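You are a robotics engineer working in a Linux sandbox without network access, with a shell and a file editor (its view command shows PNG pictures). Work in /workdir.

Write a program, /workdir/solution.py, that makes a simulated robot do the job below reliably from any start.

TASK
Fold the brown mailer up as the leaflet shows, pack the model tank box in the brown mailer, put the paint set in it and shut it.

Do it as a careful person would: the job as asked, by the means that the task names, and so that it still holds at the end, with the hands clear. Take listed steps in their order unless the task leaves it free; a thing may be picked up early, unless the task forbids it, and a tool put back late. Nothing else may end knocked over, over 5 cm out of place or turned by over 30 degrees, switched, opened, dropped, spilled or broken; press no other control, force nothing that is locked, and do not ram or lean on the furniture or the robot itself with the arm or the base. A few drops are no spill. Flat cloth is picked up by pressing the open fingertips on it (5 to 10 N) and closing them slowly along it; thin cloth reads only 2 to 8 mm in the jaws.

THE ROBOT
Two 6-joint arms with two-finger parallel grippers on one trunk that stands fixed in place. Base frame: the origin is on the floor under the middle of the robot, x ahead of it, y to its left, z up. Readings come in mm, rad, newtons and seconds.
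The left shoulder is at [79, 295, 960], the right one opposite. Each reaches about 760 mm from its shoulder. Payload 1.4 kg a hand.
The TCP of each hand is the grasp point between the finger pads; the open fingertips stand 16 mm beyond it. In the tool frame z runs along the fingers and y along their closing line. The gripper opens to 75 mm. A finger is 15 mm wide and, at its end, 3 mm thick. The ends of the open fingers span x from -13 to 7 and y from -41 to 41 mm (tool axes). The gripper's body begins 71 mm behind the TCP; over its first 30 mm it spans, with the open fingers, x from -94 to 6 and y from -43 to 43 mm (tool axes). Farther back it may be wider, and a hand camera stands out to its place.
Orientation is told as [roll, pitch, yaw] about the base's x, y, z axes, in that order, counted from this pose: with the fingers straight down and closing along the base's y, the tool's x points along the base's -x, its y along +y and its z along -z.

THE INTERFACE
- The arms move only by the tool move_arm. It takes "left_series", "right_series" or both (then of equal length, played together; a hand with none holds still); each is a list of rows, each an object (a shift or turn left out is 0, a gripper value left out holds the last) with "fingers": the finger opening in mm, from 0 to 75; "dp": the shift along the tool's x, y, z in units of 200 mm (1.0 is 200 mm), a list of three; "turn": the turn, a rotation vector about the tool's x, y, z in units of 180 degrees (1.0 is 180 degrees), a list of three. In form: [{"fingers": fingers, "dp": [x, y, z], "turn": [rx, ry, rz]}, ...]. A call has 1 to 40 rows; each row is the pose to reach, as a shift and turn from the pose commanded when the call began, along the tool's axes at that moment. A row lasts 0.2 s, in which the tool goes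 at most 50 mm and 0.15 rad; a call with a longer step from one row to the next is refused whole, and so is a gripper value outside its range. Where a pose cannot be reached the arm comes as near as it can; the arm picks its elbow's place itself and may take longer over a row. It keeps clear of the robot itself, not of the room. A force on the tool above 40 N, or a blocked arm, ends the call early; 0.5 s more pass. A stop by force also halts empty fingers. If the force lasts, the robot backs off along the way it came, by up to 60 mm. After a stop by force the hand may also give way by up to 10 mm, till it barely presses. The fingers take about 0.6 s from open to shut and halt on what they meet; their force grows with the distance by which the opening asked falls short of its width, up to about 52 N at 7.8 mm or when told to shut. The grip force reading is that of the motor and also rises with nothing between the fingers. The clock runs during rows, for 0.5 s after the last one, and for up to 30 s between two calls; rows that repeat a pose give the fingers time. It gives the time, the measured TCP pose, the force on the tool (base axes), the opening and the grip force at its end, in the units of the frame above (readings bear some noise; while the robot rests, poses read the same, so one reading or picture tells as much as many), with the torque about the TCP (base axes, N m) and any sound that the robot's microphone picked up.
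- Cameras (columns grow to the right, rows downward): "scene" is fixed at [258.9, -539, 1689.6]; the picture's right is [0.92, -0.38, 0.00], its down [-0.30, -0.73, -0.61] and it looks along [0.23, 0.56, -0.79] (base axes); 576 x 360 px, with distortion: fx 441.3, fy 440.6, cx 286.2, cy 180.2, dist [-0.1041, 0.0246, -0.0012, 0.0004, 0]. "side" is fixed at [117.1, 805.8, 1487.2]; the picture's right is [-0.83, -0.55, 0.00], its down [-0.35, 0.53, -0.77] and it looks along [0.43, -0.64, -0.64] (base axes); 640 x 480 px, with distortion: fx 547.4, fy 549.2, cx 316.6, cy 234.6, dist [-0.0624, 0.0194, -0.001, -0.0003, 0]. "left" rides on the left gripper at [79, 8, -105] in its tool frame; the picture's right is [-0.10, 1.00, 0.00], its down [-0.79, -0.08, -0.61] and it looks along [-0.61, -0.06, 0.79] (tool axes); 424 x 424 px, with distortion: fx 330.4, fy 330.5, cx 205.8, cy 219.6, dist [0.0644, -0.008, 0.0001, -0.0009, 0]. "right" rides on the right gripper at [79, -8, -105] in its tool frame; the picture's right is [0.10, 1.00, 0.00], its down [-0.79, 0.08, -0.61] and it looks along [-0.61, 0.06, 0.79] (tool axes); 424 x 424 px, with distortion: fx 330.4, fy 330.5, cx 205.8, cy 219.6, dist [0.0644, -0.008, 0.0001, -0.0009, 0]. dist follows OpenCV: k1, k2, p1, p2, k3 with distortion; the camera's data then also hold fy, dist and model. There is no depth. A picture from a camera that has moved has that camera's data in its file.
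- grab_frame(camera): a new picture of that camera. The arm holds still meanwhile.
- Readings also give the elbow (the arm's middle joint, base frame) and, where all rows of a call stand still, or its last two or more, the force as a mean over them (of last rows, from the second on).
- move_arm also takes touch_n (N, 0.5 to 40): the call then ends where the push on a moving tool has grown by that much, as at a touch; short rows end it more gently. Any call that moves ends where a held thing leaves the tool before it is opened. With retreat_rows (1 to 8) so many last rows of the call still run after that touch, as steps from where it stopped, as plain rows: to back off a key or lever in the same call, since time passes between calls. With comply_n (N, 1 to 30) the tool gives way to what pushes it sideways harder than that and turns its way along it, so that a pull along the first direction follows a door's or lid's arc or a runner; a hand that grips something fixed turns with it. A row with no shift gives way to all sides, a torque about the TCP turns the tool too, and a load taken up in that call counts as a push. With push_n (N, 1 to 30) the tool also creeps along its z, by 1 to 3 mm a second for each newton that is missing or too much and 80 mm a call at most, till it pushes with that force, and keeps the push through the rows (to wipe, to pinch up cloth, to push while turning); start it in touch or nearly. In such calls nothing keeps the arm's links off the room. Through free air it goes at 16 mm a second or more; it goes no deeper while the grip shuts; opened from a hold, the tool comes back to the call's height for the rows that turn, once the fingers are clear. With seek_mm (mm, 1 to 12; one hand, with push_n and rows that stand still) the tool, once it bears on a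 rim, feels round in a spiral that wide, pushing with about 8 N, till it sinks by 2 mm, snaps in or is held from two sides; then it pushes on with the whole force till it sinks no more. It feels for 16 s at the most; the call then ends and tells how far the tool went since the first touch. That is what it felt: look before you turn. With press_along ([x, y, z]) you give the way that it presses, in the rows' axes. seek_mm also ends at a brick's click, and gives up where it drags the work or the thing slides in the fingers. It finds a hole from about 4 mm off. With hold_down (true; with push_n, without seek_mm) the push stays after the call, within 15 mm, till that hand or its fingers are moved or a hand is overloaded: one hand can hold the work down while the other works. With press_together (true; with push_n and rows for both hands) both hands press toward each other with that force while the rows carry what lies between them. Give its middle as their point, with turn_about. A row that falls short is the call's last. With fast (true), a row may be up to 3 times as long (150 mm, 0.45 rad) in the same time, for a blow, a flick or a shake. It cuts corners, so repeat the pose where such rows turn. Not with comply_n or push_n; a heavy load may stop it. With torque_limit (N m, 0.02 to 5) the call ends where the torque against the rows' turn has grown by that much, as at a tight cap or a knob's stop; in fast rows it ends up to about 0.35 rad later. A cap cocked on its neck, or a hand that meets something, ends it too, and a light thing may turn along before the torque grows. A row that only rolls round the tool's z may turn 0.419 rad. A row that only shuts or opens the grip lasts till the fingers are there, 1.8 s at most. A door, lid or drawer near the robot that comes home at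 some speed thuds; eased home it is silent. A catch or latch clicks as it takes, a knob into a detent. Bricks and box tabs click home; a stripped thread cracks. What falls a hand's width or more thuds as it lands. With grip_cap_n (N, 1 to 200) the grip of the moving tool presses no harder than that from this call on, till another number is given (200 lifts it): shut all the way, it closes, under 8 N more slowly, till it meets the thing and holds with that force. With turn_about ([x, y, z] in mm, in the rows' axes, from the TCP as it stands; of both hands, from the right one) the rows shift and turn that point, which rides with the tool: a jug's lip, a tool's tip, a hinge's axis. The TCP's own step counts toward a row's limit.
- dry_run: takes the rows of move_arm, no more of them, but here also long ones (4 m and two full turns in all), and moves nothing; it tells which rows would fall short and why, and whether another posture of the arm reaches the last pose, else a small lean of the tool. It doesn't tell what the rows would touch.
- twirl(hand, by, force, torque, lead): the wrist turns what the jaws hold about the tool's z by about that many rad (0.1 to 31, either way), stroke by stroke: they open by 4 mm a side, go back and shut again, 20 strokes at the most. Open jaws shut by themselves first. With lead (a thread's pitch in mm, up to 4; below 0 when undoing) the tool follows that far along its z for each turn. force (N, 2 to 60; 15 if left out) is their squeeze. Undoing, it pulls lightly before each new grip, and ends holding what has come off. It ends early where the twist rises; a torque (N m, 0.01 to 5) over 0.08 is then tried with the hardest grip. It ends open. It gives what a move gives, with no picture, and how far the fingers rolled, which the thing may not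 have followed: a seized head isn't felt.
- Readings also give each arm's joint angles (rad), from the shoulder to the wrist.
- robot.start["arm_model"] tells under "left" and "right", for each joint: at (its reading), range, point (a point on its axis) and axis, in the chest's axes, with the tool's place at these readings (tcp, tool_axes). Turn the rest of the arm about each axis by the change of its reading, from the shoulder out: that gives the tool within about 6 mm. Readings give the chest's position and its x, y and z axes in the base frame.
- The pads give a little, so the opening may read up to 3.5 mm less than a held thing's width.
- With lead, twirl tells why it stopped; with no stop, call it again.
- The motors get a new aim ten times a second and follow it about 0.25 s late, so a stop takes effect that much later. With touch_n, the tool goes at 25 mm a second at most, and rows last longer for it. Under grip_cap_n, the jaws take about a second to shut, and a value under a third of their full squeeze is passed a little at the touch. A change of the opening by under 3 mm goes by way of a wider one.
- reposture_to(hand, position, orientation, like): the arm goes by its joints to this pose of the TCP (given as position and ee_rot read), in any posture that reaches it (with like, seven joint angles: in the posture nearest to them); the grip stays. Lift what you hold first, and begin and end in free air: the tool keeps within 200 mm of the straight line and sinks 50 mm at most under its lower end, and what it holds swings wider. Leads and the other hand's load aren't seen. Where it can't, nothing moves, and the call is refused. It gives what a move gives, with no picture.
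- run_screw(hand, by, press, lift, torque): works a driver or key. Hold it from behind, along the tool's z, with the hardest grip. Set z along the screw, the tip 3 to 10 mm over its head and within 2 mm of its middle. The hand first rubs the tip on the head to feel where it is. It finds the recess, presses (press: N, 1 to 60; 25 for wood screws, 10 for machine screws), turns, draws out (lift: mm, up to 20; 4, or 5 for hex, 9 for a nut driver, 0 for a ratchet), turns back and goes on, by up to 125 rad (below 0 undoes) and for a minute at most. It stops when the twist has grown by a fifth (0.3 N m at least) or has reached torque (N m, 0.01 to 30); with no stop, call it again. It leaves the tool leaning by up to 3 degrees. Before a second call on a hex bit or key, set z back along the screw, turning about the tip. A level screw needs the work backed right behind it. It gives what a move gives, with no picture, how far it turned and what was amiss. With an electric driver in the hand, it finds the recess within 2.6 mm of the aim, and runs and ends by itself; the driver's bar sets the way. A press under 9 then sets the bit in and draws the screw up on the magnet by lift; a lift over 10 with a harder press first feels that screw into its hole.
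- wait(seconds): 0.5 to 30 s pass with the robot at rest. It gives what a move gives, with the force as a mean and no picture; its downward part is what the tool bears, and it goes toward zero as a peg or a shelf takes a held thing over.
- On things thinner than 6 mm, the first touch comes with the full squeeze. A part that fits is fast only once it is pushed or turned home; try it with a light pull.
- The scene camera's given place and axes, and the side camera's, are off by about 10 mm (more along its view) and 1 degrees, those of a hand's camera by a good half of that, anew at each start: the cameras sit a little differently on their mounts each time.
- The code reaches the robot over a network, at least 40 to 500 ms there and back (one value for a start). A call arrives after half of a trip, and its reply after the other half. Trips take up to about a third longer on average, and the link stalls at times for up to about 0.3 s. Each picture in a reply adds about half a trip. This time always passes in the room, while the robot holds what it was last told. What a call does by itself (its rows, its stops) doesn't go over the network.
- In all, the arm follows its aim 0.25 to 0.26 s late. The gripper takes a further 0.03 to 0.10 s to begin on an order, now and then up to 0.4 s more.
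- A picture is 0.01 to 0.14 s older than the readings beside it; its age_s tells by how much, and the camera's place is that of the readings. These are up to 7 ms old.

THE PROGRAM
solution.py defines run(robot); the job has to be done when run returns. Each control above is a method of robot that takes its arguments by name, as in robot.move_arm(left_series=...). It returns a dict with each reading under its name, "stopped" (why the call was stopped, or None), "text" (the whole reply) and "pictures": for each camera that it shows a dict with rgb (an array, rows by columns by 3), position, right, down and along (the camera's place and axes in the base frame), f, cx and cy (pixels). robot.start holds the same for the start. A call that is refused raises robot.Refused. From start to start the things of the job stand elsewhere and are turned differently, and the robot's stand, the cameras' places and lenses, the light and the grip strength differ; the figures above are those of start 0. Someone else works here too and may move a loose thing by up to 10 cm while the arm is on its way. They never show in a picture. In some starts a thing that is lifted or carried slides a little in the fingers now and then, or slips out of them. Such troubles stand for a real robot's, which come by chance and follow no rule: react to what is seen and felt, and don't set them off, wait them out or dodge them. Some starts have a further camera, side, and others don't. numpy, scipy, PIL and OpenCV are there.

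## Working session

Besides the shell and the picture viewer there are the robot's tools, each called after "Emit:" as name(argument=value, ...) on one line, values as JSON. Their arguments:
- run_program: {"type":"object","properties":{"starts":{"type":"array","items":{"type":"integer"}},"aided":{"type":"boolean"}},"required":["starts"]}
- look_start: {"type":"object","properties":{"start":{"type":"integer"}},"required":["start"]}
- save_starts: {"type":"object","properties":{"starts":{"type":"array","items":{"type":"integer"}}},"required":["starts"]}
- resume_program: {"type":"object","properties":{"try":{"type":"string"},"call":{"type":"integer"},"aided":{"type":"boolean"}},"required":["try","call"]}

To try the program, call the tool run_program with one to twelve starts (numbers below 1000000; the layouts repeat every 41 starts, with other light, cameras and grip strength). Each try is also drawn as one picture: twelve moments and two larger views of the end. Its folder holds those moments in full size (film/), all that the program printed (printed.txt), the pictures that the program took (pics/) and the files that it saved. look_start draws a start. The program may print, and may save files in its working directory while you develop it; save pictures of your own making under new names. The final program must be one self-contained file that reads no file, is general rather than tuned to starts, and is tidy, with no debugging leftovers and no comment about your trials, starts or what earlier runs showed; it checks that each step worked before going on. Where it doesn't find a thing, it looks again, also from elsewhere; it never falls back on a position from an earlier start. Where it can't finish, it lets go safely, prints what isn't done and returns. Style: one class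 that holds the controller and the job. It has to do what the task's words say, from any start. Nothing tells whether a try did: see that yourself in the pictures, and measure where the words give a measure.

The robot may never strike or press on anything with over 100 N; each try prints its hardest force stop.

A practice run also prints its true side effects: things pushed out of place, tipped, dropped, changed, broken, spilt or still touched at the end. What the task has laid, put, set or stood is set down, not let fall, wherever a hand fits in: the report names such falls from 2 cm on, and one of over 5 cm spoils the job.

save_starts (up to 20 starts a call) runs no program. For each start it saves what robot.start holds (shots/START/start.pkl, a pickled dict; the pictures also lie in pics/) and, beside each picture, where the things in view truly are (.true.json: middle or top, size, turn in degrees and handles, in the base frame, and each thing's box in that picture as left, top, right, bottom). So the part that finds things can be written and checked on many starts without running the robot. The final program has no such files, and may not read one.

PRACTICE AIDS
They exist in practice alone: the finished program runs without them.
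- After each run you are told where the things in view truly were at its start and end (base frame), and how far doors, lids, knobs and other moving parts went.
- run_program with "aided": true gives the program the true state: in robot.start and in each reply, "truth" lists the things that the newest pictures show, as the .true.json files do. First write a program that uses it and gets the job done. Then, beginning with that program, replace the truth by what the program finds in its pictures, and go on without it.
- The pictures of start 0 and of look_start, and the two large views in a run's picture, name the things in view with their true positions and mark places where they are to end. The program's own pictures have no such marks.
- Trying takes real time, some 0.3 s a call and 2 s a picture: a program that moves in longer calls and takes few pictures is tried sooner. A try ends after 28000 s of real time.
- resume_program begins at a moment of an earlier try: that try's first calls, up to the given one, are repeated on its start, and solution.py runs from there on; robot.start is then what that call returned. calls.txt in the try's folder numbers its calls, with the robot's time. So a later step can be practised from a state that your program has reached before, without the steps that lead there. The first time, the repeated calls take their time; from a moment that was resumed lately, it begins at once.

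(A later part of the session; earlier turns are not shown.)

```bash
cd /workdir
cat > dev/lib0.py <<'E'
import numpy as np, time, json, pickle
from scipy.spatial.transform import Rotation as Rot
np.set_printoptions(precision=1, suppress=True, linewidth=200)
R0=np.diag([-1.,1.,-1.])
def rpy2R(r): return Rot.from_euler('xyz',r).as_matrix()@R0
def R2rpy(R): return Rot.from_matrix(R@R0.T).as_euler('xyz')
def ori(roll=0,pitch=0,yaw=0): return rpy2R(np.radians([roll,pitch,yaw]))
class Bot:
    def __init__(s,robot):
        s.r=robot; s.last=robot.start
        s.cmd={h:(np.array(s.last[h+'_position'],float),rpy2R(s.last[h+'_ee_rot'])) for h in('left','right')}
        s.grip={'left':75,'right':75}
    def pose(s,h): return np.array(s.last[h+'_position'],float),rpy2R(s.last[h+'_ee_rot'])
    def go(s,speed=40,hold=0,turn=0.13,**kw):
        paths={h:kw.pop(h) for h in('left','right') if h in kw}
        paths={h:(p if isinstance(p,list) else [p]) for h,p in paths.items()}
        nseg=max(len(p) for p in paths.values())
        cur={h:(*s.cmd[h],s.grip[h]) for h in paths}; seq={h:[] for h in paths}
        for k in range(nseg):
            tg={}
            for h,p in paths.items():
                w=p[min(k,len(p)-1)]
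                tg[h]=(np.array(w[0],float) if w[0] is not None else cur[h][0], w[1] if len(w)>1 and w[1] is not None else cur[h][1], w[2] if len(w)>2 else cur[h][2])
            n=max(max(int(np.ceil(np.linalg.norm(tg[h][0]-cur[h][0])/speed)),int(np.ceil(Rot.from_matrix(cur[h][1].T@tg[h][1]).magnitude()/turn)),1) for h in paths)
            for h in paths:
                rv=Rot.from_matrix(cur[h][1].T@tg[h][1]).as_rotvec()
                for i in range(1,n+1):
                    f=i/n; seq[h].append((cur[h][0]*(1-f)+tg[h][0]*f,cur[h][1]@Rot.from_rotvec(rv*f).as_matrix(),tg[h][2]))
            cur=tg
        for h in paths: seq[h]+= [seq[h][-1]]*hold
        N=len(seq[h])
        for i in range(0,N,40):
            args={}
            for h in paths:
                p0,R=s.cmd[h]
                args[h+'_series']=[{'fingers':float(g),'dp':(R.T@(p-p0)/200).tolist(),'turn':(Rot.from_matrix(R.T@Q).as_rotvec()/np.pi).tolist()} for p,Q,g in seq[h][i:i+40]]
            s.last=s.r.move_arm(**args,**kw)
            for h in paths:
                p,Q,g=seq[h][i:i+40][-1]; s.cmd[h]=(p,Q); s.grip[h]=g
            if s.last['stopped']: 
                print('STOPPED',s.last['stopped']); break
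        return s.last
    def rep(s,tag=''):
        for h in('left','right'):
            p,R=s.pose(h)
            print(tag,h,'p',p,'err',p-s.cmd[h][0],'rot',np.degrees(Rot.from_matrix(R@s.cmd[h][1].T).as_rotvec()),'F',np.array(s.last[h+'_contact_force']),'op',s.last[h+'_opening'])
E
cat > dev/e1.py <<'E'
def run(robot):
    b=Bot(robot)
    print([m for m in dir(robot) if not m.startswith('_')])
    t=time.time()
    r=b.go(left=([330,130,950],ori(0,0,-40)),right=([330,-130,950],ori(0,0,40)))
    print(time.time()-t); print(r['text']); print(list(r)); print(list(r['pictures'])); b.rep()
    t=time.time(); r=robot.grab_frame(camera='left'); print(time.time()-t); print(r['text']); print(list(r),list(r['pictures']))
    print(r.get('truth'))
    robot.grab_frame(camera='right')
    b.go(left=([330,130,950],ori(0,0,-40),0),right=([330,-130,950],ori(0,0,40),0),hold=4); b.rep()
    robot.grab_frame(camera='left');robot.grab_frame(camera='right')
    b.go(left=([380,100,860],ori(0,0,-80),0),right=([380,-100,860],ori(0,0,0),75),hold=4); b.rep()
    robot.grab_frame(camera='left')
    b.go(left=([380,100,900],ori(0,-40,-80),0),right=([380,-100,860],ori(0,0,0),0),hold=4); b.rep()
    robot.grab_frame(camera='left')
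    b.go(right=([380,-100,860],ori(0,0,90),0),hold=4); b.rep()
    robot.grab_frame(camera='left')
    b.go(right=([380,-100,860],ori(0,0,90),75),hold=4); b.rep()
    robot.grab_frame(camera='left')
    b.go(right=([380,-100,860],ori(0,0,0),75),hold=4); b.rep()
    robot.grab_frame(camera='left')
    r=robot.dry_run(right_series=[{'dp':[-2.5,0,0]}]); print(r['text']); print(list(r))
    b.go(left=([330,230,950],ori(0,0,-40),0))
    r=b.go(right=([700,-100,860],ori(0,0,0),75),hold=1); b.rep(); print(r['text'])
    r=b.go(right=([500,-100,860],ori(0,0,0),75),hold=1); b.rep(); print(r['text'])
E
cat dev/lib0.py dev/e1.py > solution.py
```

```text
(no output)
```

Emit:
run_program(starts=[6], aided=true)

```text
start 6: the program ran to its end; ended at 27 s after 20 calls; force stops 0; side effects: none; picture: runs/004_start6/film.png
truly, at the start (base frame, mm): brown mailer middle [359.0, -21.0, 751.0], turned -83.0 degrees; model tank box middle [369.0, 354.0, 760.0], turned -59.0 degrees; brown mailer inside top [363.0, -20.0, 753.0], turned -83.0 degrees; paint set middle [631.0, -86.0, 758.0], turned -169.0 degrees; brown mailer left wall top middle [342.0, 131.0, 751.0], turned to -0.0 degrees (shut 90.0, open 0.0); brown mailer right front ear middle [292.0, -137.0, 751.0], turned to -0.0 degrees (shut 90.0, open 0.0); brown mailer left inner wall middle [338.0, 164.0, 751.0], turned to -0.0 degrees (shut 90.0, open 0.0); brown mailer left outer wall middle [346.0, 97.0, 751.0], turned to 0.0 degrees (shut 90.0, open 0.0); brown mailer right outer wall middle [373.0, -139.0, 751.0], turned to 0.0 degrees (shut 90.0, open 0.0); brown mailer left front ear middle [267.0, 77.0, 751.0], turned to -0.0 degrees (shut 90.0, open 0.0); brown mailer front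 wall middle [278.0, -30.0, 751.0], turned to 0.0 degrees (shut 90.0, open 0.0); brown mailer right wall top middle [377.0, -173.0, 751.0], turned to -0.0 degrees (shut 90.0, open 0.0); brown mailer right inner wall middle [381.0, -206.0, 751.0], turned to -0.0 degrees (shut 90.0, open 0.0); brown mailer left back ear middle [427.0, 95.0, 751.0], turned to 0.0 degrees (shut 90.0, open 0.0); brown mailer right back ear middle [452.0, -119.0, 751.0], turned to 0.0 degrees (shut 90.0, open 0.0); brown mailer back wall middle [441.0, -12.0, 751.0], turned to -0.0 degrees (shut 90.0, open 0.0)
truly, at the end (base frame, mm): brown mailer middle [359.0, -21.0, 751.0], turned -83.0 degrees; model tank box middle [369.0, 354.0, 760.0], turned -59.0 degrees; brown mailer inside top [363.0, -20.0, 753.0], turned -83.0 degrees; paint set middle [631.0, -86.0, 758.0], turned -169.0 degrees; brown mailer right front ear middle [292.0, -137.0, 751.0], turned to -0.0 degrees (shut 90.0, open 0.0); brown mailer front wall middle [278.0, -30.0, 751.0], turned to 0.0 degrees (shut 90.0, open 0.0); brown mailer right outer wall middle [373.0, -139.0, 751.0], turned to 0.0 degrees (shut 90.0, open 0.0); brown mailer right wall top middle [377.0, -173.0, 751.0], turned to -0.0 degrees (shut 90.0, open 0.0); brown mailer right inner wall middle [381.0, -206.0, 751.0], turned to -0.0 degrees (shut 90.0, open 0.0); brown mailer right back ear middle [452.0, -119.0, 751.0], turned to 0.0 degrees (shut 90.0, open 0.0); brown mailer back wall middle [441.0, -12.0, 751.0], turned to -0.0 degrees (shut 90.0, open 0.0); brown mailer left front ear middle [267.0, 77.0, 751.0], turned to -0.0 degrees (shut 90.0, open 0.0); brown mailer left inner wall middle [338.0, 164.0, 751.0], turned to -0.0 degrees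 (shut 90.0, open 0.0); brown mailer left wall top middle [342.0, 131.0, 751.0], turned to -0.0 degrees (shut 90.0, open 0.0); brown mailer left outer wall middle [346.0, 97.0, 751.0], turned to 0.0 degrees (shut 90.0, open 0.0); brown mailer left back ear middle [427.0, 95.0, 751.0], turned to 0.0 degrees (shut 90.0, open 0.0)
truly, parts that move: brown mailer left wall top turns from 90 (shut) to 0 (open) degrees: -0 at the start, -0 to -0 on the way, -0 at the end; brown mailer right front ear turns from 90 (shut) to 0 (open) degrees: -0 at the start, -0 to -0 on the way, -0 at the end; brown mailer left inner wall turns from 90 (shut) to 0 (open) degrees: -0 at the start, -0 to -0 on the way, -0 at the end; brown mailer left outer wall turns from 90 (shut) to 0 (open) degrees: 0 at the start, 0 to 0 on the way, 0 at the end; brown mailer right outer wall turns from 90 (shut) to 0 (open) degrees: 0 at the start, 0 to 0 on the way, 0 at the end; brown mailer left front ear turns from 90 (shut) to 0 (open) degrees: -0 at the start, -0 to -0 on the way, -0 at the end; brown mailer front wall turns from 90 (shut) to 0 (open) degrees: 0 at the start, 0 to 0 on the way, 0 at the end; brown mailer right wall top turns from 90 (shut) to 0 (open) degrees: -0 at the start, -0 to -0 on the way, -0 at the end
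ft p [380.  100.6 897.6] err [ 0.   0.6 -2.4] rot [0.7 0.7 0. ] F [ 2.4 -1.2 -0.6] op 0.0
 right p [379.8 -99.  857.2] err [-0.2  1.  -2.8] rot [-0.2  0.4  0.6] F [ 2.6  1.4 -0.4] op 74.9
right hand would fall short: row 1 (row 1: joint 4 at its end (1 is at the shoulder); short by 389.0 mm and 0.0 rad; no clear posture reaches the last pose from here)
['stopped', 'text', 'right hand would fall short', 'truth', 'pictures']
 left p [328.6 228.6 950. ] err [-1.4 -1.4  0. ] rot [-0.4 -0.2 -0.8] F [-1.5  0.7 -0.5] op 0.0
 right p [ 488.7 -101.3  853.6] err [-211.3   -1.3   -6.4] rot [-0.6  1.2 -0.1] F [ 4.1  3.1 -1.4] op 74.9
clock: 25.2
left_position: [328.6, 228.6, 950.0]
left_ee_rot: [-0.004, -0.007, -0.712]
left_contact_force: [-1.5, 0.7, -0.5]
left_torque: [-0.04, -0.05, -0.03]
left_opening: 0.0
left_grip_force: 38.0
left_joint angles: [0.318, 0.176, 0.0, 1.751, 1.21, 1.564, -0.394]
left_elbow: [123.9, 279.2, 1220.3]
right_position: [488.7, -101.3, 853.6]
right_ee_rot: [-0.01, 0.021, -0.002]
right_contact_force: [4.1, 3.1, -1.4]
right_torque: [-0.01, 0.06, -0.07]
right_opening: 74.9
right_grip_force: 0.1
right_joint angles: [0.398, 1.258, 0.0, 0.346, 1.56, 1.573, 0.401]
right_elbow: [312.1, -193.9, 1039.8]
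right hand out of reach, approached as far as the arm can: row 3 (row 3: joint 4 at its end (1 is at the shoulder); short by 8.0 mm and 0.0 rad)
right joints allow a turn about the tool's z of: [1.571, -0.175]
chest position: [-0.1, 0.1, 960.1]
chest axes: [[1.0, 0.0, 0.0], [0.0, 1.0, 0.0], [0.0, 0.0, 1.0]]
 left p [328.6 228.7 950.1] err [-1.4 -1.3  0.1] rot [-0.4 -0.2 -0.8] F [-2.8  1.  -0.6] op 0.0
 right p [ 285.4 -104.8  852.6] err [-214.6   -4.8   -7.4] rot [-0.8  1.3  0.1] F [-0.1 -0.7 -1.4] op 74.9
clock: 27.1
left_position: [328.6, 228.7, 950.1]
left_ee_rot: [-0.004, -0.007, -0.712]
left_contact_force: [-2.8, 1.0, -0.6]
left_torque: [-0.05, -0.02, -0.04]
left_opening: 0.0
left_grip_force: 37.4
left_joint angles: [0.318, 0.176, 0.0, 1.751, 1.21, 1.564, -0.394]
left_elbow: [123.9, 279.2, 1220.3]
right_position: [285.4, -104.8, 852.6]
right_ee_rot: [-0.014, 0.023, 0.002]
right_contact_force: [-0.1, -0.7, -1.4]
right_torque: [0.04, 0.02, 0.0]
right_opening: 74.9
right_grip_force: 0.1
right_joint angles: [0.627, 0.367, 0.0, 1.916, 0.885, 1.569, 0.623]
right_elbow: [152.0, -229.5, 1204.0]
right joints allow a turn about the tool's z of: [1.396, -2.793]
chest position: [-0.1, 0.1, 960.1]
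chest axes: [[1.0, 0.0, 0.0], [0.0, 1.0, 0.0], [0.0, 0.0, 1.0]]
```

```bash
cd /workdir; ls runs/004_start6 runs/004_start6/pics runs/004_start6/film; cat runs/004_start6/calls.txt | cut -c1-200; cut -c1-400 runs/004_start6/printed.txt | head -70
```

```text
runs/004_start6:
calls.txt
film
film.png
pics
printed.txt
solution.py

runs/004_start6/film:
00_0s.png
01_0s.png
02_5s.png
03_5s.png
04_11s.png
05_11s.png
06_17s.png
07_17s.png
08_24s.png
09_24s.png
10_27s.png
11_27s.png

runs/004_start6/pics:
000_left.json
000_left.png
000_right.json
000_right.png
000_scene.json
000_scene.png
000_side.json
000_side.png
002_left.json
002_left.png
003_right.json
003_right.png
005_left.json
005_left.png
006_right.json
006_right.png
009_left.json
009_left.png
012_left.json
012_left.png
014_left.json
014_left.png
017_left.json
017_left.png
019_left.json
019_left.png
1 1.9 s move_arm
2 2.0 s grab_frame
3 2.2 s grab_frame
4 4.7 s move_arm
5 4.8 s grab_frame
6 5.0 s grab_frame
7 7.7 s move_arm
8 7.8 s grab_frame
9 10.5 s move_arm
10 10.7 s grab_frame
11 14.8 s move_arm
12 14.9 s grab_frame
13 17.0 s move_arm
14 17.1 s grab_frame
15 21.2 s move_arm
16 21.3 s grab_frame
17 21.5 s dry_run
18 23.7 s move_arm
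19 25.2 s move_arm
20 27.1 s move_arm
['Refused', 'start']
2.4487335681915283
clock: 1.9
left_position: [326.7, 132.2, 950.5]
left_ee_rot: [-0.002, 0.007, -0.687]
left_contact_force: [-2.9, 2.8, -1.4]
left_torque: [-0.01, 0.01, 0.04]
left_opening: 75.2
left_grip_force: 0.1
left_joint angles: [0.576, 0.342, 0.0, 1.539, 1.265, 1.569, -0.11]
left_elbow: [152.8, 242.7, 1206.8]
right_position: [329.0, -128.7, 950.3]
right_ee_rot: [0.0, 0.002, 0.698]
right_contact_force: [1.9, 1.2, 1.6]
right_torque: [0.05, 0.04, -0.04]
right_opening: 74.8
right_grip_force: 0.0
right_joint angles: [0.583, 0.353, 0.0, 1.527, 1.264, 1.571, -0.115]
right_elbow: [151.4, -238.6, 1205.9]
left joints allow a turn about the tool's z of: [1.92, -2.269]
right joints allow a turn about the tool's z of: [2.269, -1.92]
chest position: [-0.1, 0.1, 960.1]
chest axes: [[1.0, 0.0, 0.0], [0.0, 1.0, 0.0], [0.0, 0.0, 1.0]]
['stopped', 'text', 'clock', 'left_position', 'left_ee_rot', 'left_contact_force', 'left_torque', 'left_opening', 'left_grip_force', 'left_joint angles', 'left_elbow', 'right_position', 'right_ee_rot', 'right_contact_force', 'right_torque', 'right_opening', 'right_grip_force', 'right_joint angles', 'right_elbow', "left joints allow a turn about the tool's z of", "right joints allow a turn about th
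[]
 left p [326.7 132.2 950.5] err [-3.3  2.2  0.5] rot [0.2 0.4 0.6] F [-2.9  2.8 -1.4] op 75.2
 right p [ 329.  -128.7  950.3] err [-1.   1.3  0.3] rot [-0.1  0.1 -0. ] F [1.9 1.2 1.6] op 74.8
1.4478132724761963
taken
['stopped', 'text', 'taken', 'truth', 'pictures'] ['left']
[{'name': 'brown mailer', 'centre': [359.0, -21.0, 751.0], 'size': [176.0, 103.0, 3.0], 'yaw': -83.0, 'tilt': 0, 'foot_top_z': [750.0, 753.0]}, {'name': 'model tank box', 'centre': [369.0, 354.0, 760.0], 'size': [125.0, 54.0, 21.0], 'yaw': -59.0, 'tilt': 0, 'foot_top_z': [750.0, 771.0]}, {'name': 'brown mailer inside', 'top': [363.0, -20.0, 753.0], 'size': [132.0, 76.0], 'yaw': -83.0}, {'name': 'p
 left p [329.2 130.9 950.4] err [-0.8  0.9  0.4] rot [-0.2  0.1  0.1] F [-1.7  0.3 -0.7] op 0.0
 right p [ 328.8 -129.1  950.3] err [-1.2  0.9  0.3] rot [-0.   0.2 -0.1] F [-0.5  0.1  1.1] op 0.1
 left p [380.4 101.4 863.9] err [0.4 1.4 3.9] rot [-0.4 -0.2  0.6] F [-0.9  1.5 -0.1] op 0.0
 right p [ 378.  -100.   862.5] err [-2.   0.   2.5] rot [ 0.1 -0.1  0.5] F [-3.1 -1.6  0.4] op 74.9
 left p [380.2 100.2 897.7] err [ 0.2  0.2 -2.3] rot [0.7 0.7 0. ] F [ 1.7 -1.2  0.2] op 0.0
 right p [378.4 -99.7 862.5] err [-1.6  0.3  2.5] rot [ 0.1 -0.1  0.4] F [-3.8 -0.2 -0.3] op 0.1
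 left p [380.1 100.4 897.6] err [ 0.1  0.4 -2.4] rot [0.7 0.7 0. ] F [ 1.8 -0.8  0.2] op 0.0
 right p [ 379.4 -101.4  855.2] err [-0.6 -1.4 -4.8] rot [-0.4  0.6 -0.4] F [ 1.9  2.2 -0.8] op 0.1
 left p [380.1 100.4 897.6] err [ 0.1  0.4 -2.4] rot [0.7 0.7 0. ] F [ 2.4 -1.  -0.6] op 0.0
 right p [ 379.6 -101.3  855.3] err [-0.4 -1.3 -4.7] rot [-0.2  0.3 -0.2] F [2.4 1.1 0. ] op 74.9
 left p [380.  100.6 897.6] err [ 0.   0.6 -2.4] rot [0.7 0.7 0. ] F [ 2.4 -1.2 -0.6] op 0.0
 right p [379.8 -99.  857.2] err [-0.2  1.  -2.8] rot [-0.2  0.4  0.6] F [ 2.6  1.4 -0.4] op 74.9
right hand would fall short: row 1 (row 1: joint 4 at its end (1 is at the shoulder); short by 389.0 mm and 0.0 rad; no clear posture reaches the last pose from here)
['stopped', 'text', 'right hand would fall short', 'truth', 'pictures']
 left p [328.6 228.6 950. ] err [-1.4 -1.4  0. ] rot [-0.4 -0.2 -0.8] F [-1.5  0.7 -0.5] op 0.0
 right p [ 488.7 -101.3  853.6] err [-211.3   -1.3   -6.4] rot [-0.6  1.2 -0.1] F [ 4.1  3.1 -1.4] op 74.9
clock: 25.2
left_position: [328.6, 228.6, 950.0]
left_ee_rot: [-0.004, -0.007, -0.712]
left_contact_force: [-1.5, 0.7, -0.5]
left_torque: [-0.04, -0.05, -0.03]
left_opening: 0.0
left_grip_force: 38.0
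left_joint angles: [0.318, 0.176, 0.0, 1.751, 1.21, 1.564, -0.394]
left_elbow: [123.9, 279.2, 1220.3]
right_position: [488.7, -101.3, 853.6]
right_ee_rot: [-0.01, 0.021, -0.002]
right_contact_force: [4.1, 3.1, -1.4]
right_torque: [-0.01, 0.06, -0.07]
right_opening: 74.9
right_grip_force: 0.1
right_joint angles: [0.398, 1.258, 0.0, 0.346, 1.56, 1.573, 0.401]
right_elbow: [312.1, -193.9, 1039.8]
right hand out of reach, approached as far as the arm can: row 3 (row 3: joint 4 at its end (1 is at the shoulder); short by 8.0 mm and 0.0 rad)
right joints allow a turn about the tool's z of: [1.571, -0.175]
chest position: [-0.1, 0.1, 960.1]
chest axes: [[1.0, 0.0, 0.0], [0.0, 1.0, 0.0], [0.0, 0.0, 1.0]]
 left p [328.6 228.7 950.1] err [-1.4 -1.3  0.1] rot [-0.4 -0.2 -0.8] F [-2.8  1.  -0.6] op 0.0
 right p [ 285.4 -104.8  852.6] err [-214.6   -4.8   -7.4] rot [-0.8  1.3  0.1] F [-0.1 -0.7 -1.4] op 74.9
```

```bash
cd /workdir; cat > dev/mont.py <<'E'
import sys,cv2,glob,numpy as np,os
# mont.py cols size files...
cols=int(sys.argv[1]); w=int(sys.argv[2]); fs=sys.argv[3:]
ims=[]
for f in fs:
    im=cv2.imread(f); im=cv2.resize(im,(w,int(round(im.shape[0]*w/im.shape[1]))),interpolation=cv2.INTER_CUBIC if w>im.shape[1] else cv2.INTER_AREA)
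    cv2.putText(im,os.path.basename(f)[:-4],(3,14),0,0.5,(0,255,255),1); ims.append(im)
rows=[]
for i in range(0,len(ims),cols):
    g=ims[i:i+cols]; h=max(x.shape[0] for x in g)
    g=[np.pad(x,((0,h-x.shape[0]),(0,0),(0,0))) for x in g]
    while len(g)<cols: g.append(g[0]*0)
    rows.append(np.hstack(g))
cv2.imwrite('/tmp/m.png',np.vstack(rows))
E
python3 dev/mont.py 3 520 runs/004_start6/pics/{002_l*,003_r*,005_l*,006_r*,009*,012*,014*,017*,019*}.png; cat runs/004_start6/pics/*_left.json | head -c 100
```

```text
{"position": [226.6, 140.8, 1066.2], "right": [0.099, 0.9951, -0.0073], "down": [0.7861, -0.0738, 0.
```

View /tmp/m.png

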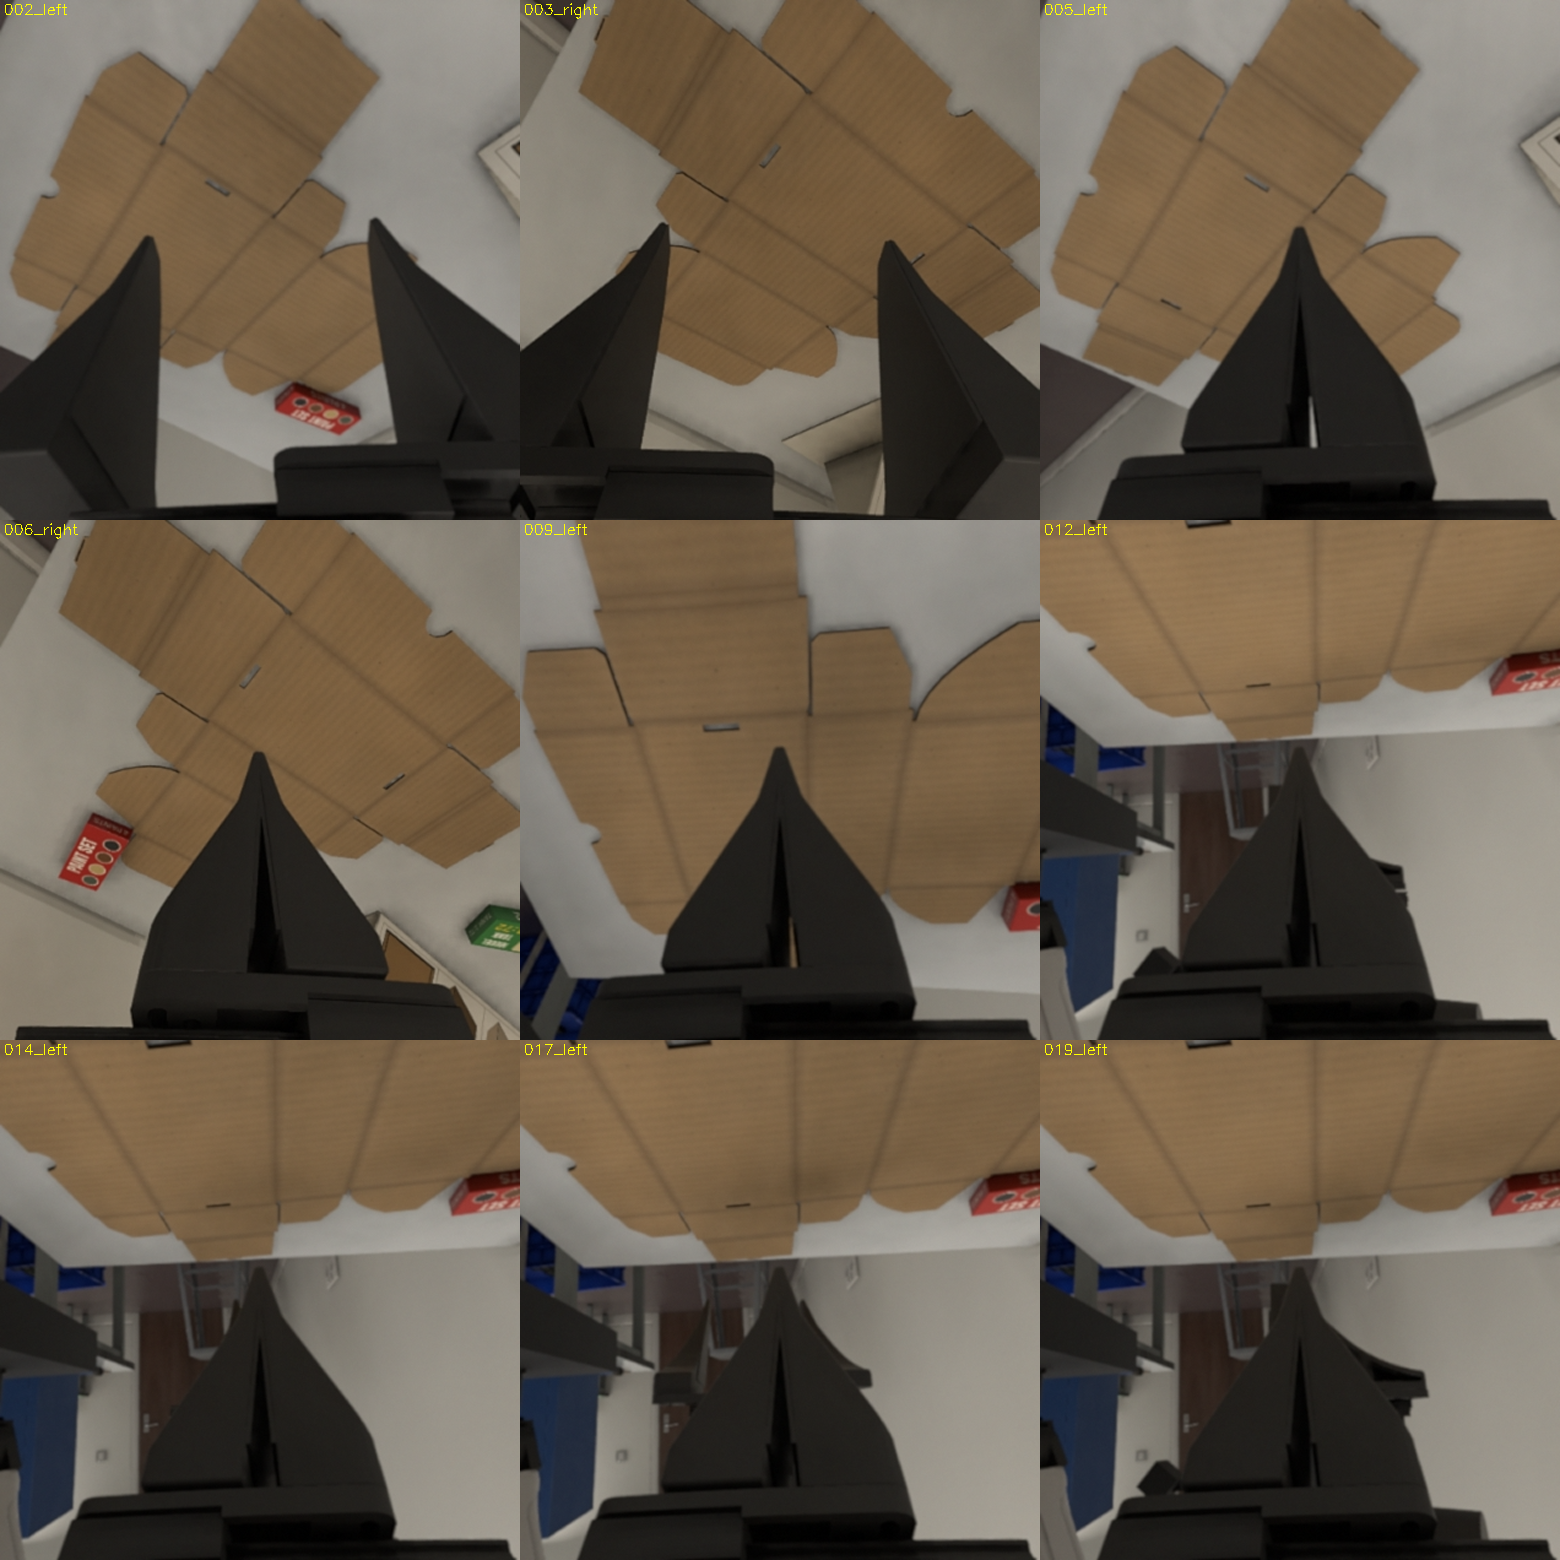

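View /workdir/runs/004_start6/film.png

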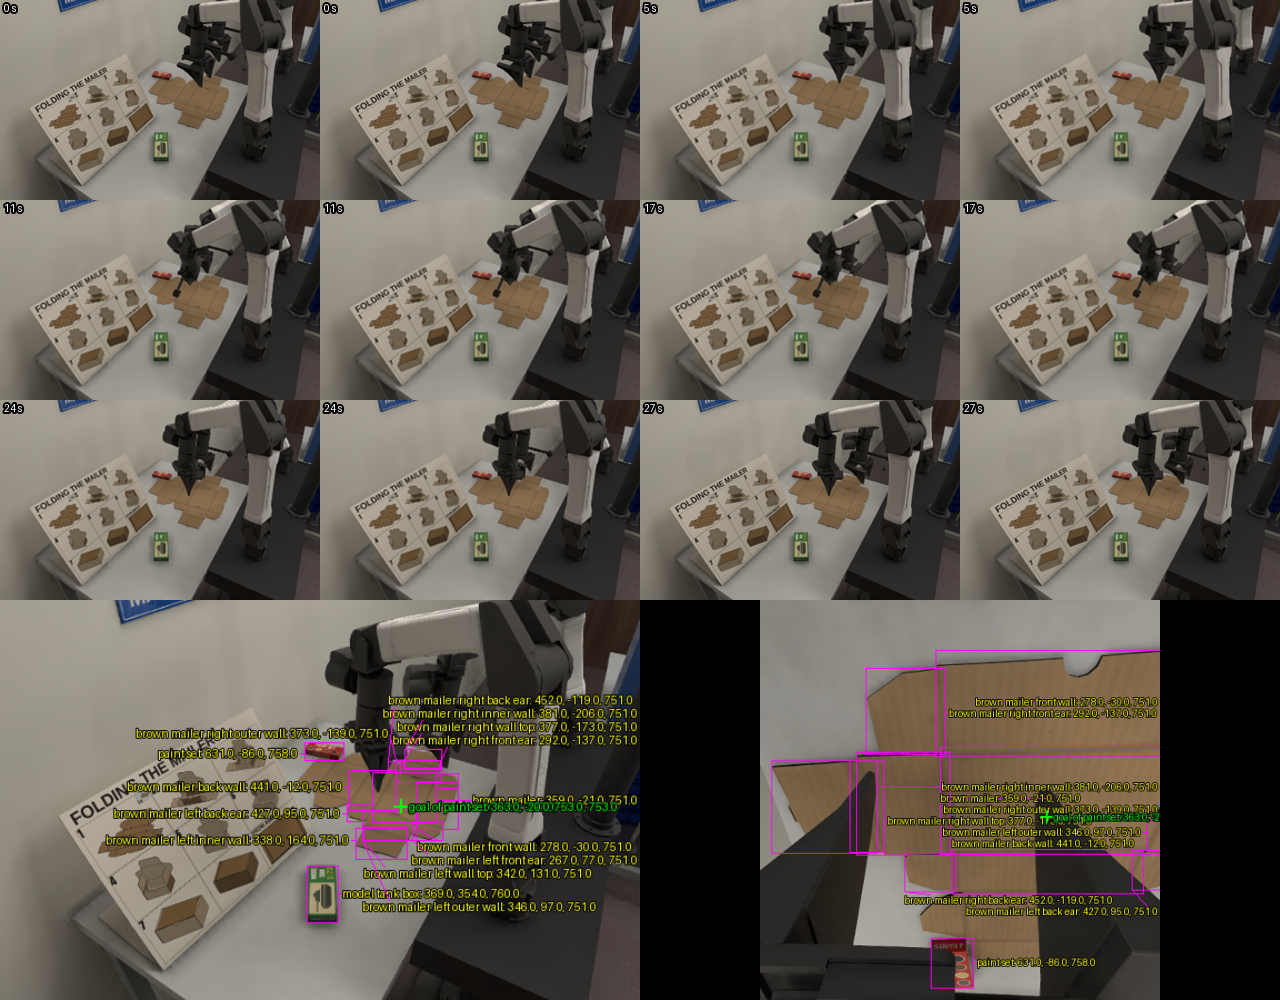

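```bash
cd /workdir; cat > dev/rect.py <<'E'
import json,cv2,numpy as np,sys
def load(f):
    c=json.load(open(f+'.json')); c['rgb']=cv2.imread(f+'.png')[:,:,::-1].copy(); return c
def proj(c,P):
    R=np.array([c['right'],c['down'],c['along']]); q=(P-np.array(c['position']))@R.T
    x,y=q[...,0]/q[...,2],q[...,1]/q[...,2]; k1,k2,p1,p2,k3=c['dist']; r2=x*x+y*y; k=1+k1*r2+k2*r2*r2
    return np.stack([c['f']*(x*k+2*p1*x*y+p2*(r2+2*x*x))+c['cx'],c['fy']*(y*k+p1*(r2+2*y*y)+2*p2*x*y)+c['cy']],-1)
def rect(c,ctr,yaw,s=2):
    u,v=np.meshgrid(np.arange(-240,240,1/s),np.arange(290,-140,-1/s)); a=np.radians(yaw)
    P=np.stack([ctr[0]+u*np.cos(a)-v*np.sin(a),ctr[1]+u*np.sin(a)+v*np.cos(a),u*0+753],-1)
    m=proj(c,P).astype(np.float32); return cv2.remap(c['rgb'][:,:,::-1],m[...,0],m[...,1],cv2.INTER_CUBIC)
if __name__=='__main__':
    ims=[]
    for f in ['005_left','006_right','009_left','000_side']:
        im=rect(load('runs/004_start6/pics/'+f),(359,-21),-83,1.6)
        for u in(-88.3,88.3,-149.4,149.4,-215.5,215.5): cv2.line(im,(int((u+240)*1.6),0),(int((u+240)*1.6),2000),(255,0,0),1)
        for v in(-112,-51.5,51.5,112.4,212.1,265.7): cv2.line(im,(0,int((290-v)*1.6)),(2000,int((290-v)*1.6)),(255,0,0),1)
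        ims.append(im)
    cv2.imwrite('/tmp/m.png',np.vstack([np.hstack(ims[:2]),np.hstack(ims[2:])]))
E
python3 dev/rect.py
```

```text
(no output)
```

View /tmp/m.png

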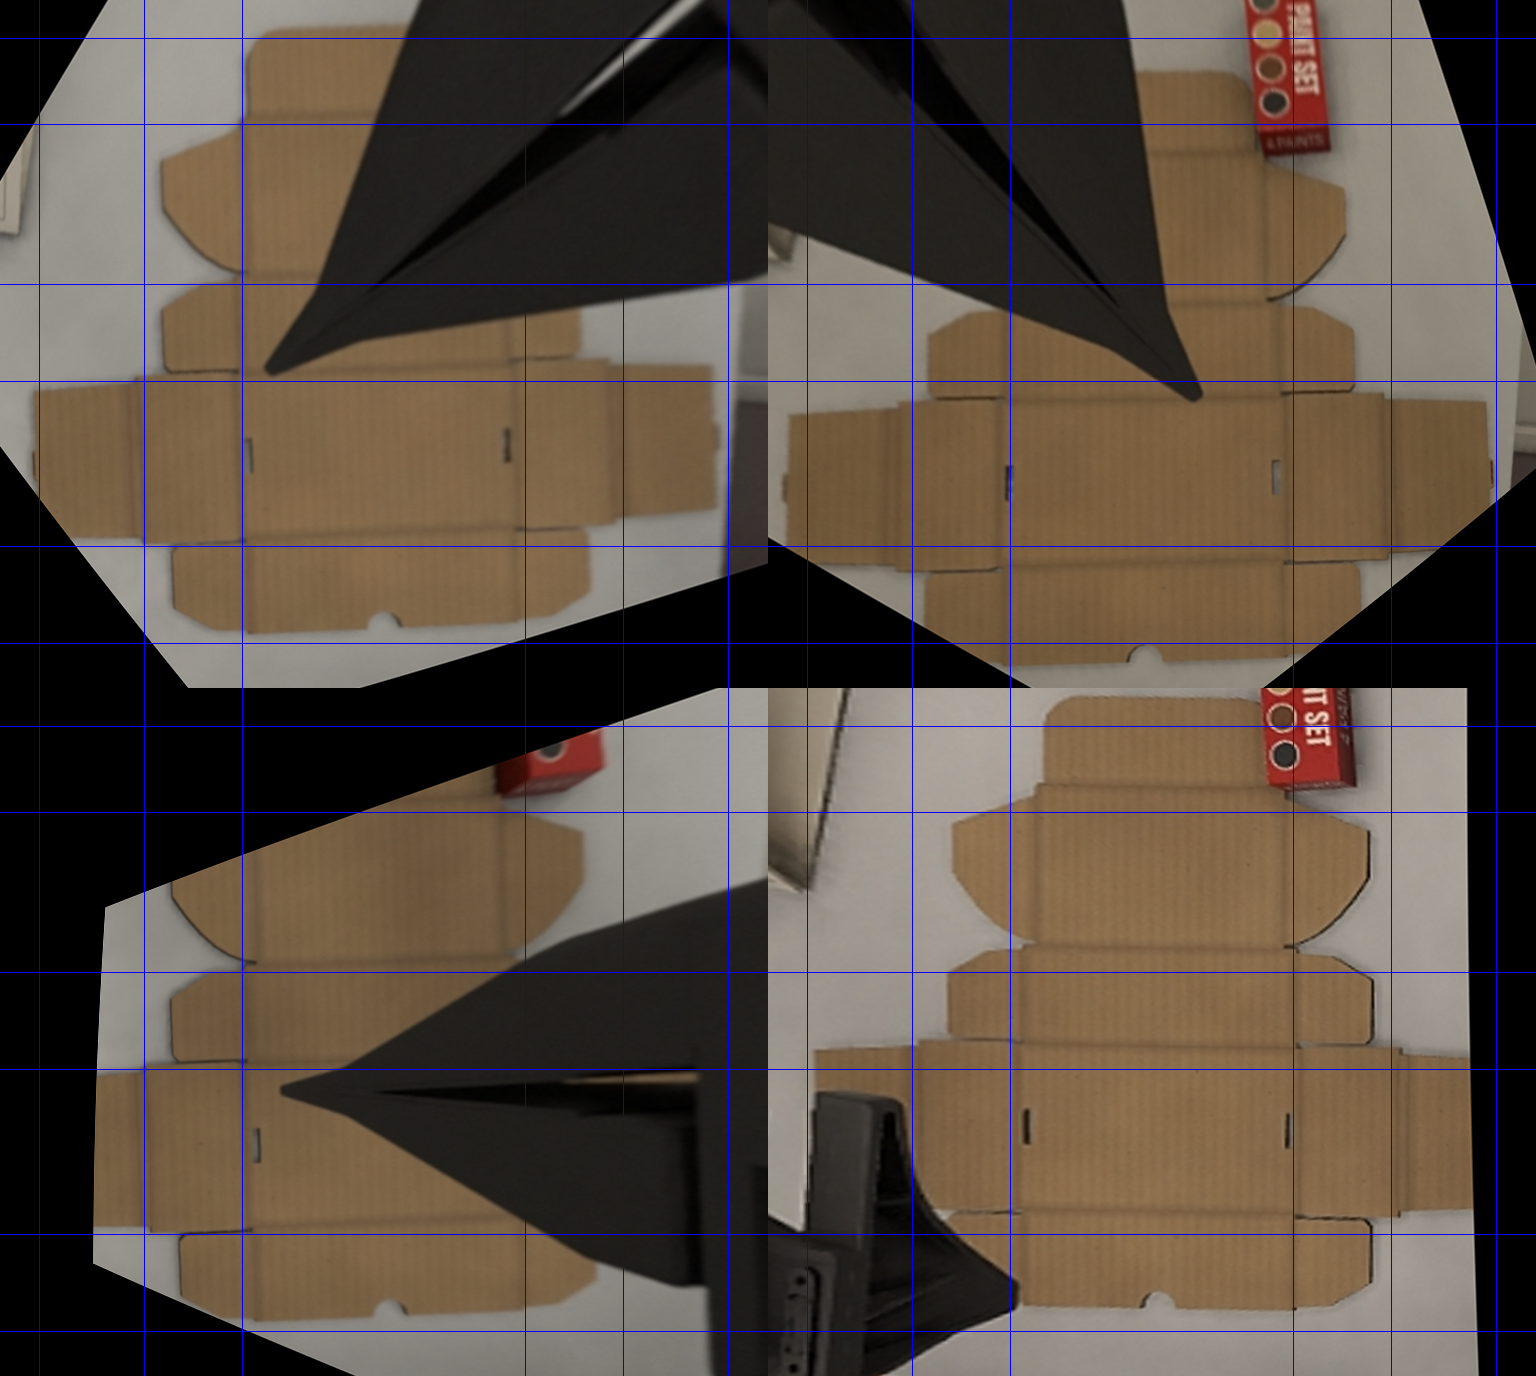

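```bash
cd /workdir; cat > dev/rect2.py <<'E'
from rect import *
from scipy.optimize import least_squares
from scipy.spatial.transform import Rotation as Rot
from scipy.ndimage import map_coordinates,gaussian_filter
def W(uv,ctr=(359,-21),yaw=-83):
    a=np.radians(yaw);u,v=uv[...,0],uv[...,1]; return np.stack([ctr[0]+u*np.cos(a)-v*np.sin(a),ctr[1]+u*np.sin(a)+v*np.cos(a),u*0+753],-1)
def adj(c,x):
    d=dict(c); R=Rot.from_rotvec(x[:3]/300).as_matrix(); d['position']=np.array(c['position'])+x[3:]
    for k in('right','down','along'): d[k]=R@np.array(c[k])
    return d
L=[((-80,v),(80,v)) for v in(-51.5,51.5)]+[((-70,v),(70,v)) for v in (112.4,212.1)]+[((u,-45),(u,45)) for u in(-88.3,88.3)]+[((u,-60),(u,-105)) for u in(-85,85)]+[((u,60),(u,105)) for u in(-85,85)]+[((u,120),(u,205)) for u in(-77.2,77.2)]
ims=[]
for f,off in [('005_left',(0,5)),('009_left',(5,5)),('000_side',(4,15)),('006_right',(-3,-11))]:
    c=load('runs/004_start6/pics/'+f); g=gaussian_filter(c['rgb'][:,:,0].astype(float),1); br=(c['rgb'][:,:,0].astype(int)-c['rgb'][:,:,2]>25)
    o=W(np.array(off,float))-W(np.zeros(2)); x=np.r_[0,0,0,-o]
    for rng in (6,5,3,2):
        P=[];Q=[];N=[]; d=adj(c,x)
        for a,b in L:
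            a,b=np.array(a,float),np.array(b,float); n=np.array([b[1]-a[1],a[0]-b[0]])/np.linalg.norm(b-a)
            for t in np.linspace(0,1,12):
                p=a+(b-a)*t; s=np.arange(-rng-2,rng+2.01,.25); px=proj(d,W(p+s[:,None]*n))
                if not map_coordinates(br,px[:,::-1].T,order=0).all(): continue
                v=gaussian_filter(map_coordinates(g,px[:,::-1].T,order=1),3); i=v[8:-8].argmin()+8
                nn=proj(d,W(b))-proj(d,W(a)); P.append(p);Q.append(px[i]);N.append(np.array([nn[1],-nn[0]])/np.linalg.norm(nn))
        P,Q,N=map(np.array,(P,Q,N))
        r=least_squares(lambda x:np.r_[((proj(adj(c,x),W(P))-Q)*N).sum(1),x*0.02],x,loss='soft_l1',f_scale=.5); x=r.x
    print(f,np.degrees(x[:3]/300).round(2),x[3:].round(1),len(P),np.median(abs(r.fun)))
    im=rect(adj(c,x),(359,-21),-83,4)
    if f=='006_right': im=im[:,::-1].copy()
    ims.append(im)
for k,im in enumerate(ims):
    for u in range(-240,240,10): cv2.line(im,((u+240)*4,0),((u+240)*4,2000),(255,0,0) if u%50==0 else (255,200,150),1)
    for v in range(-140,290,10): cv2.line(im,(0,(290-v)*4),(2000,(290-v)*4),(255,0,0) if v%50==0 else (255,200,150),1)
cv2.imwrite('/tmp/m.png',np.hstack([ims[0][40:1680,40:1020],ims[2][40:1680,300:1020]]))
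E
PYTHONPATH=dev python3 dev/rect2.py
```

```text
Traceback (most recent call last):
  File "/workdir/dev/rect2.py", line 1, in <module>
    from rect import *
  File "/workdir/dev/rect.py", line 1, in <module>
    import json,cv2,numpy as np,sys
ModuleNotFoundError: No module named 'cv2'
```

View /tmp/m.png

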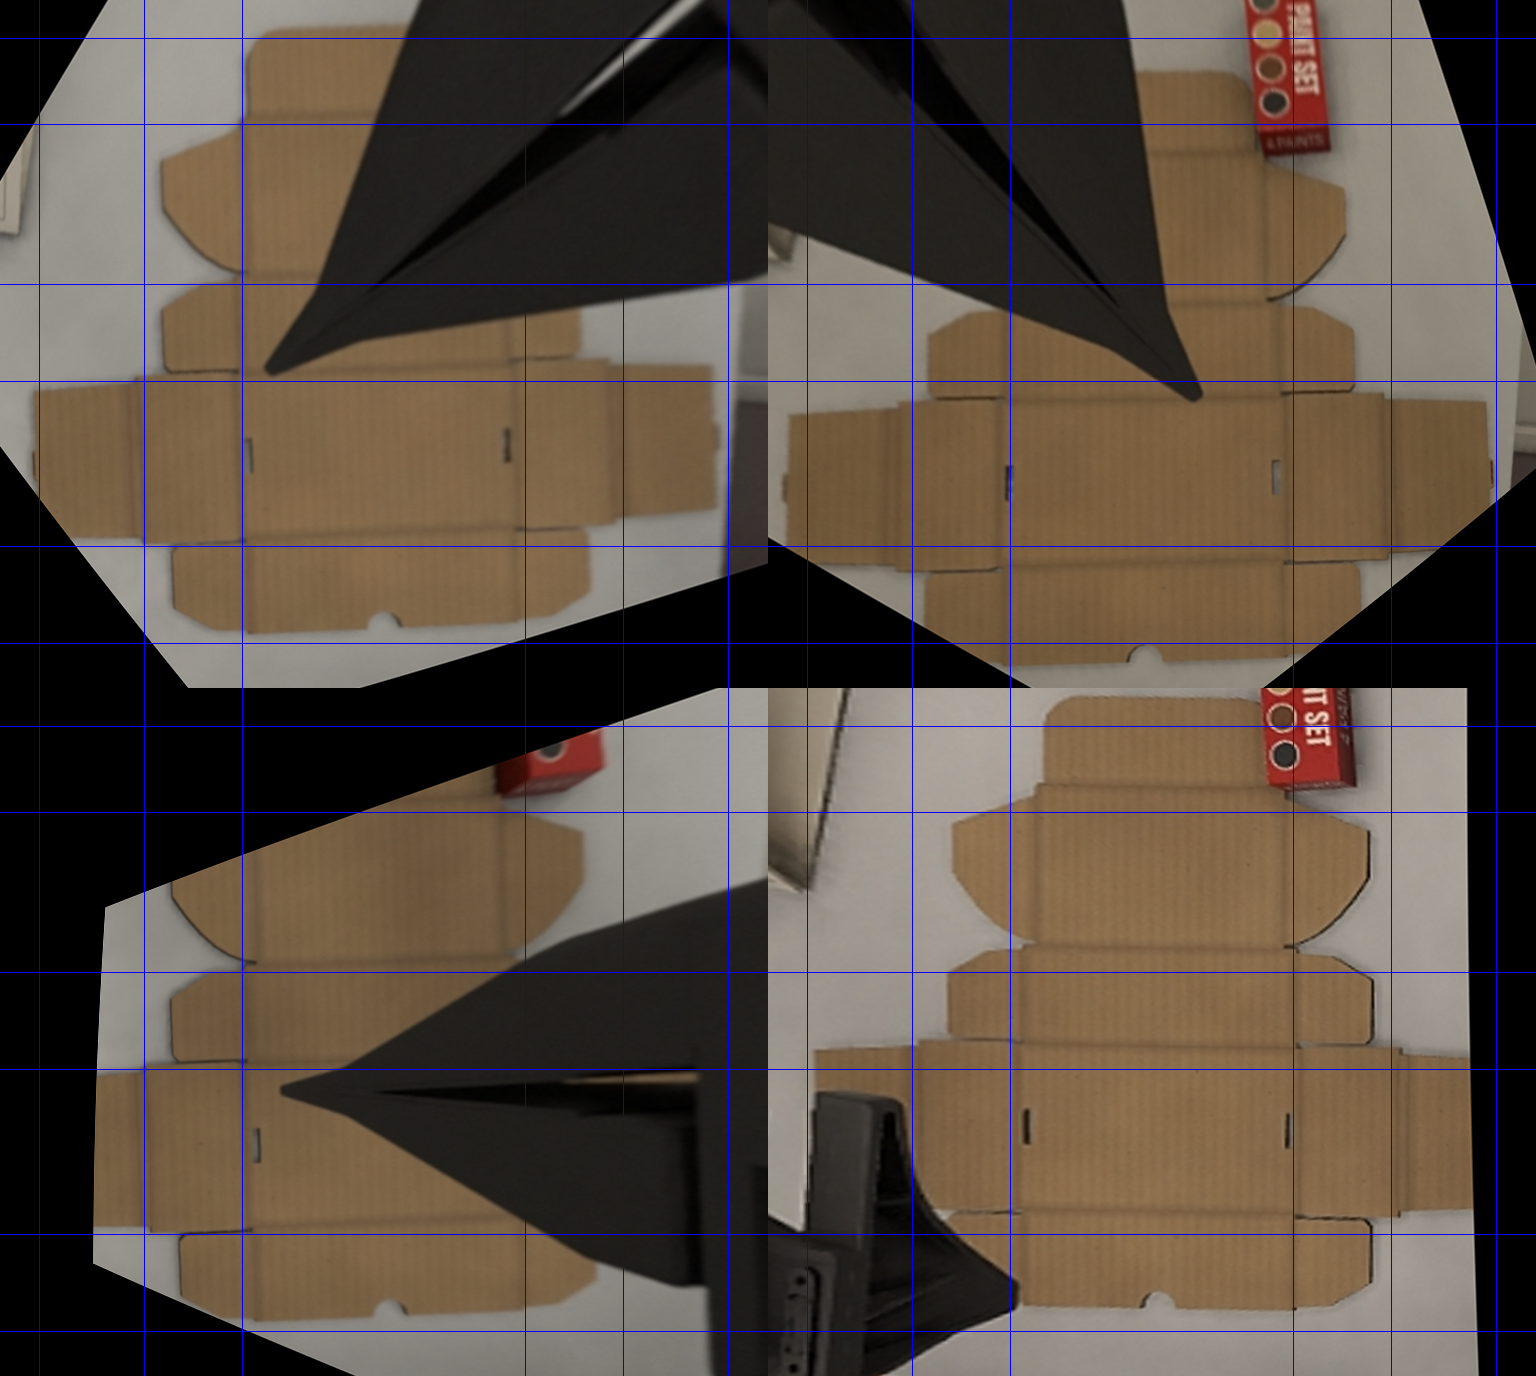

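```bash
cd /workdir; python3 dev/rect2.py
```

```text
005_left [-0.59  0.1  -2.35] [0.2 3.9 1.5] 108 0.2060276159518939
009_left [-0.33  0.87 -2.32] [4.2 2.9 0.9] 98 0.22556721429927368
000_side [0.22 0.68 0.98] [ 0.4  2.6 -4.6] 142 0.13122294205666585
006_right [-0.65 -2.54 -1.52] [-6.4  2.6 -3.9] 117 0.2039752378040095
```

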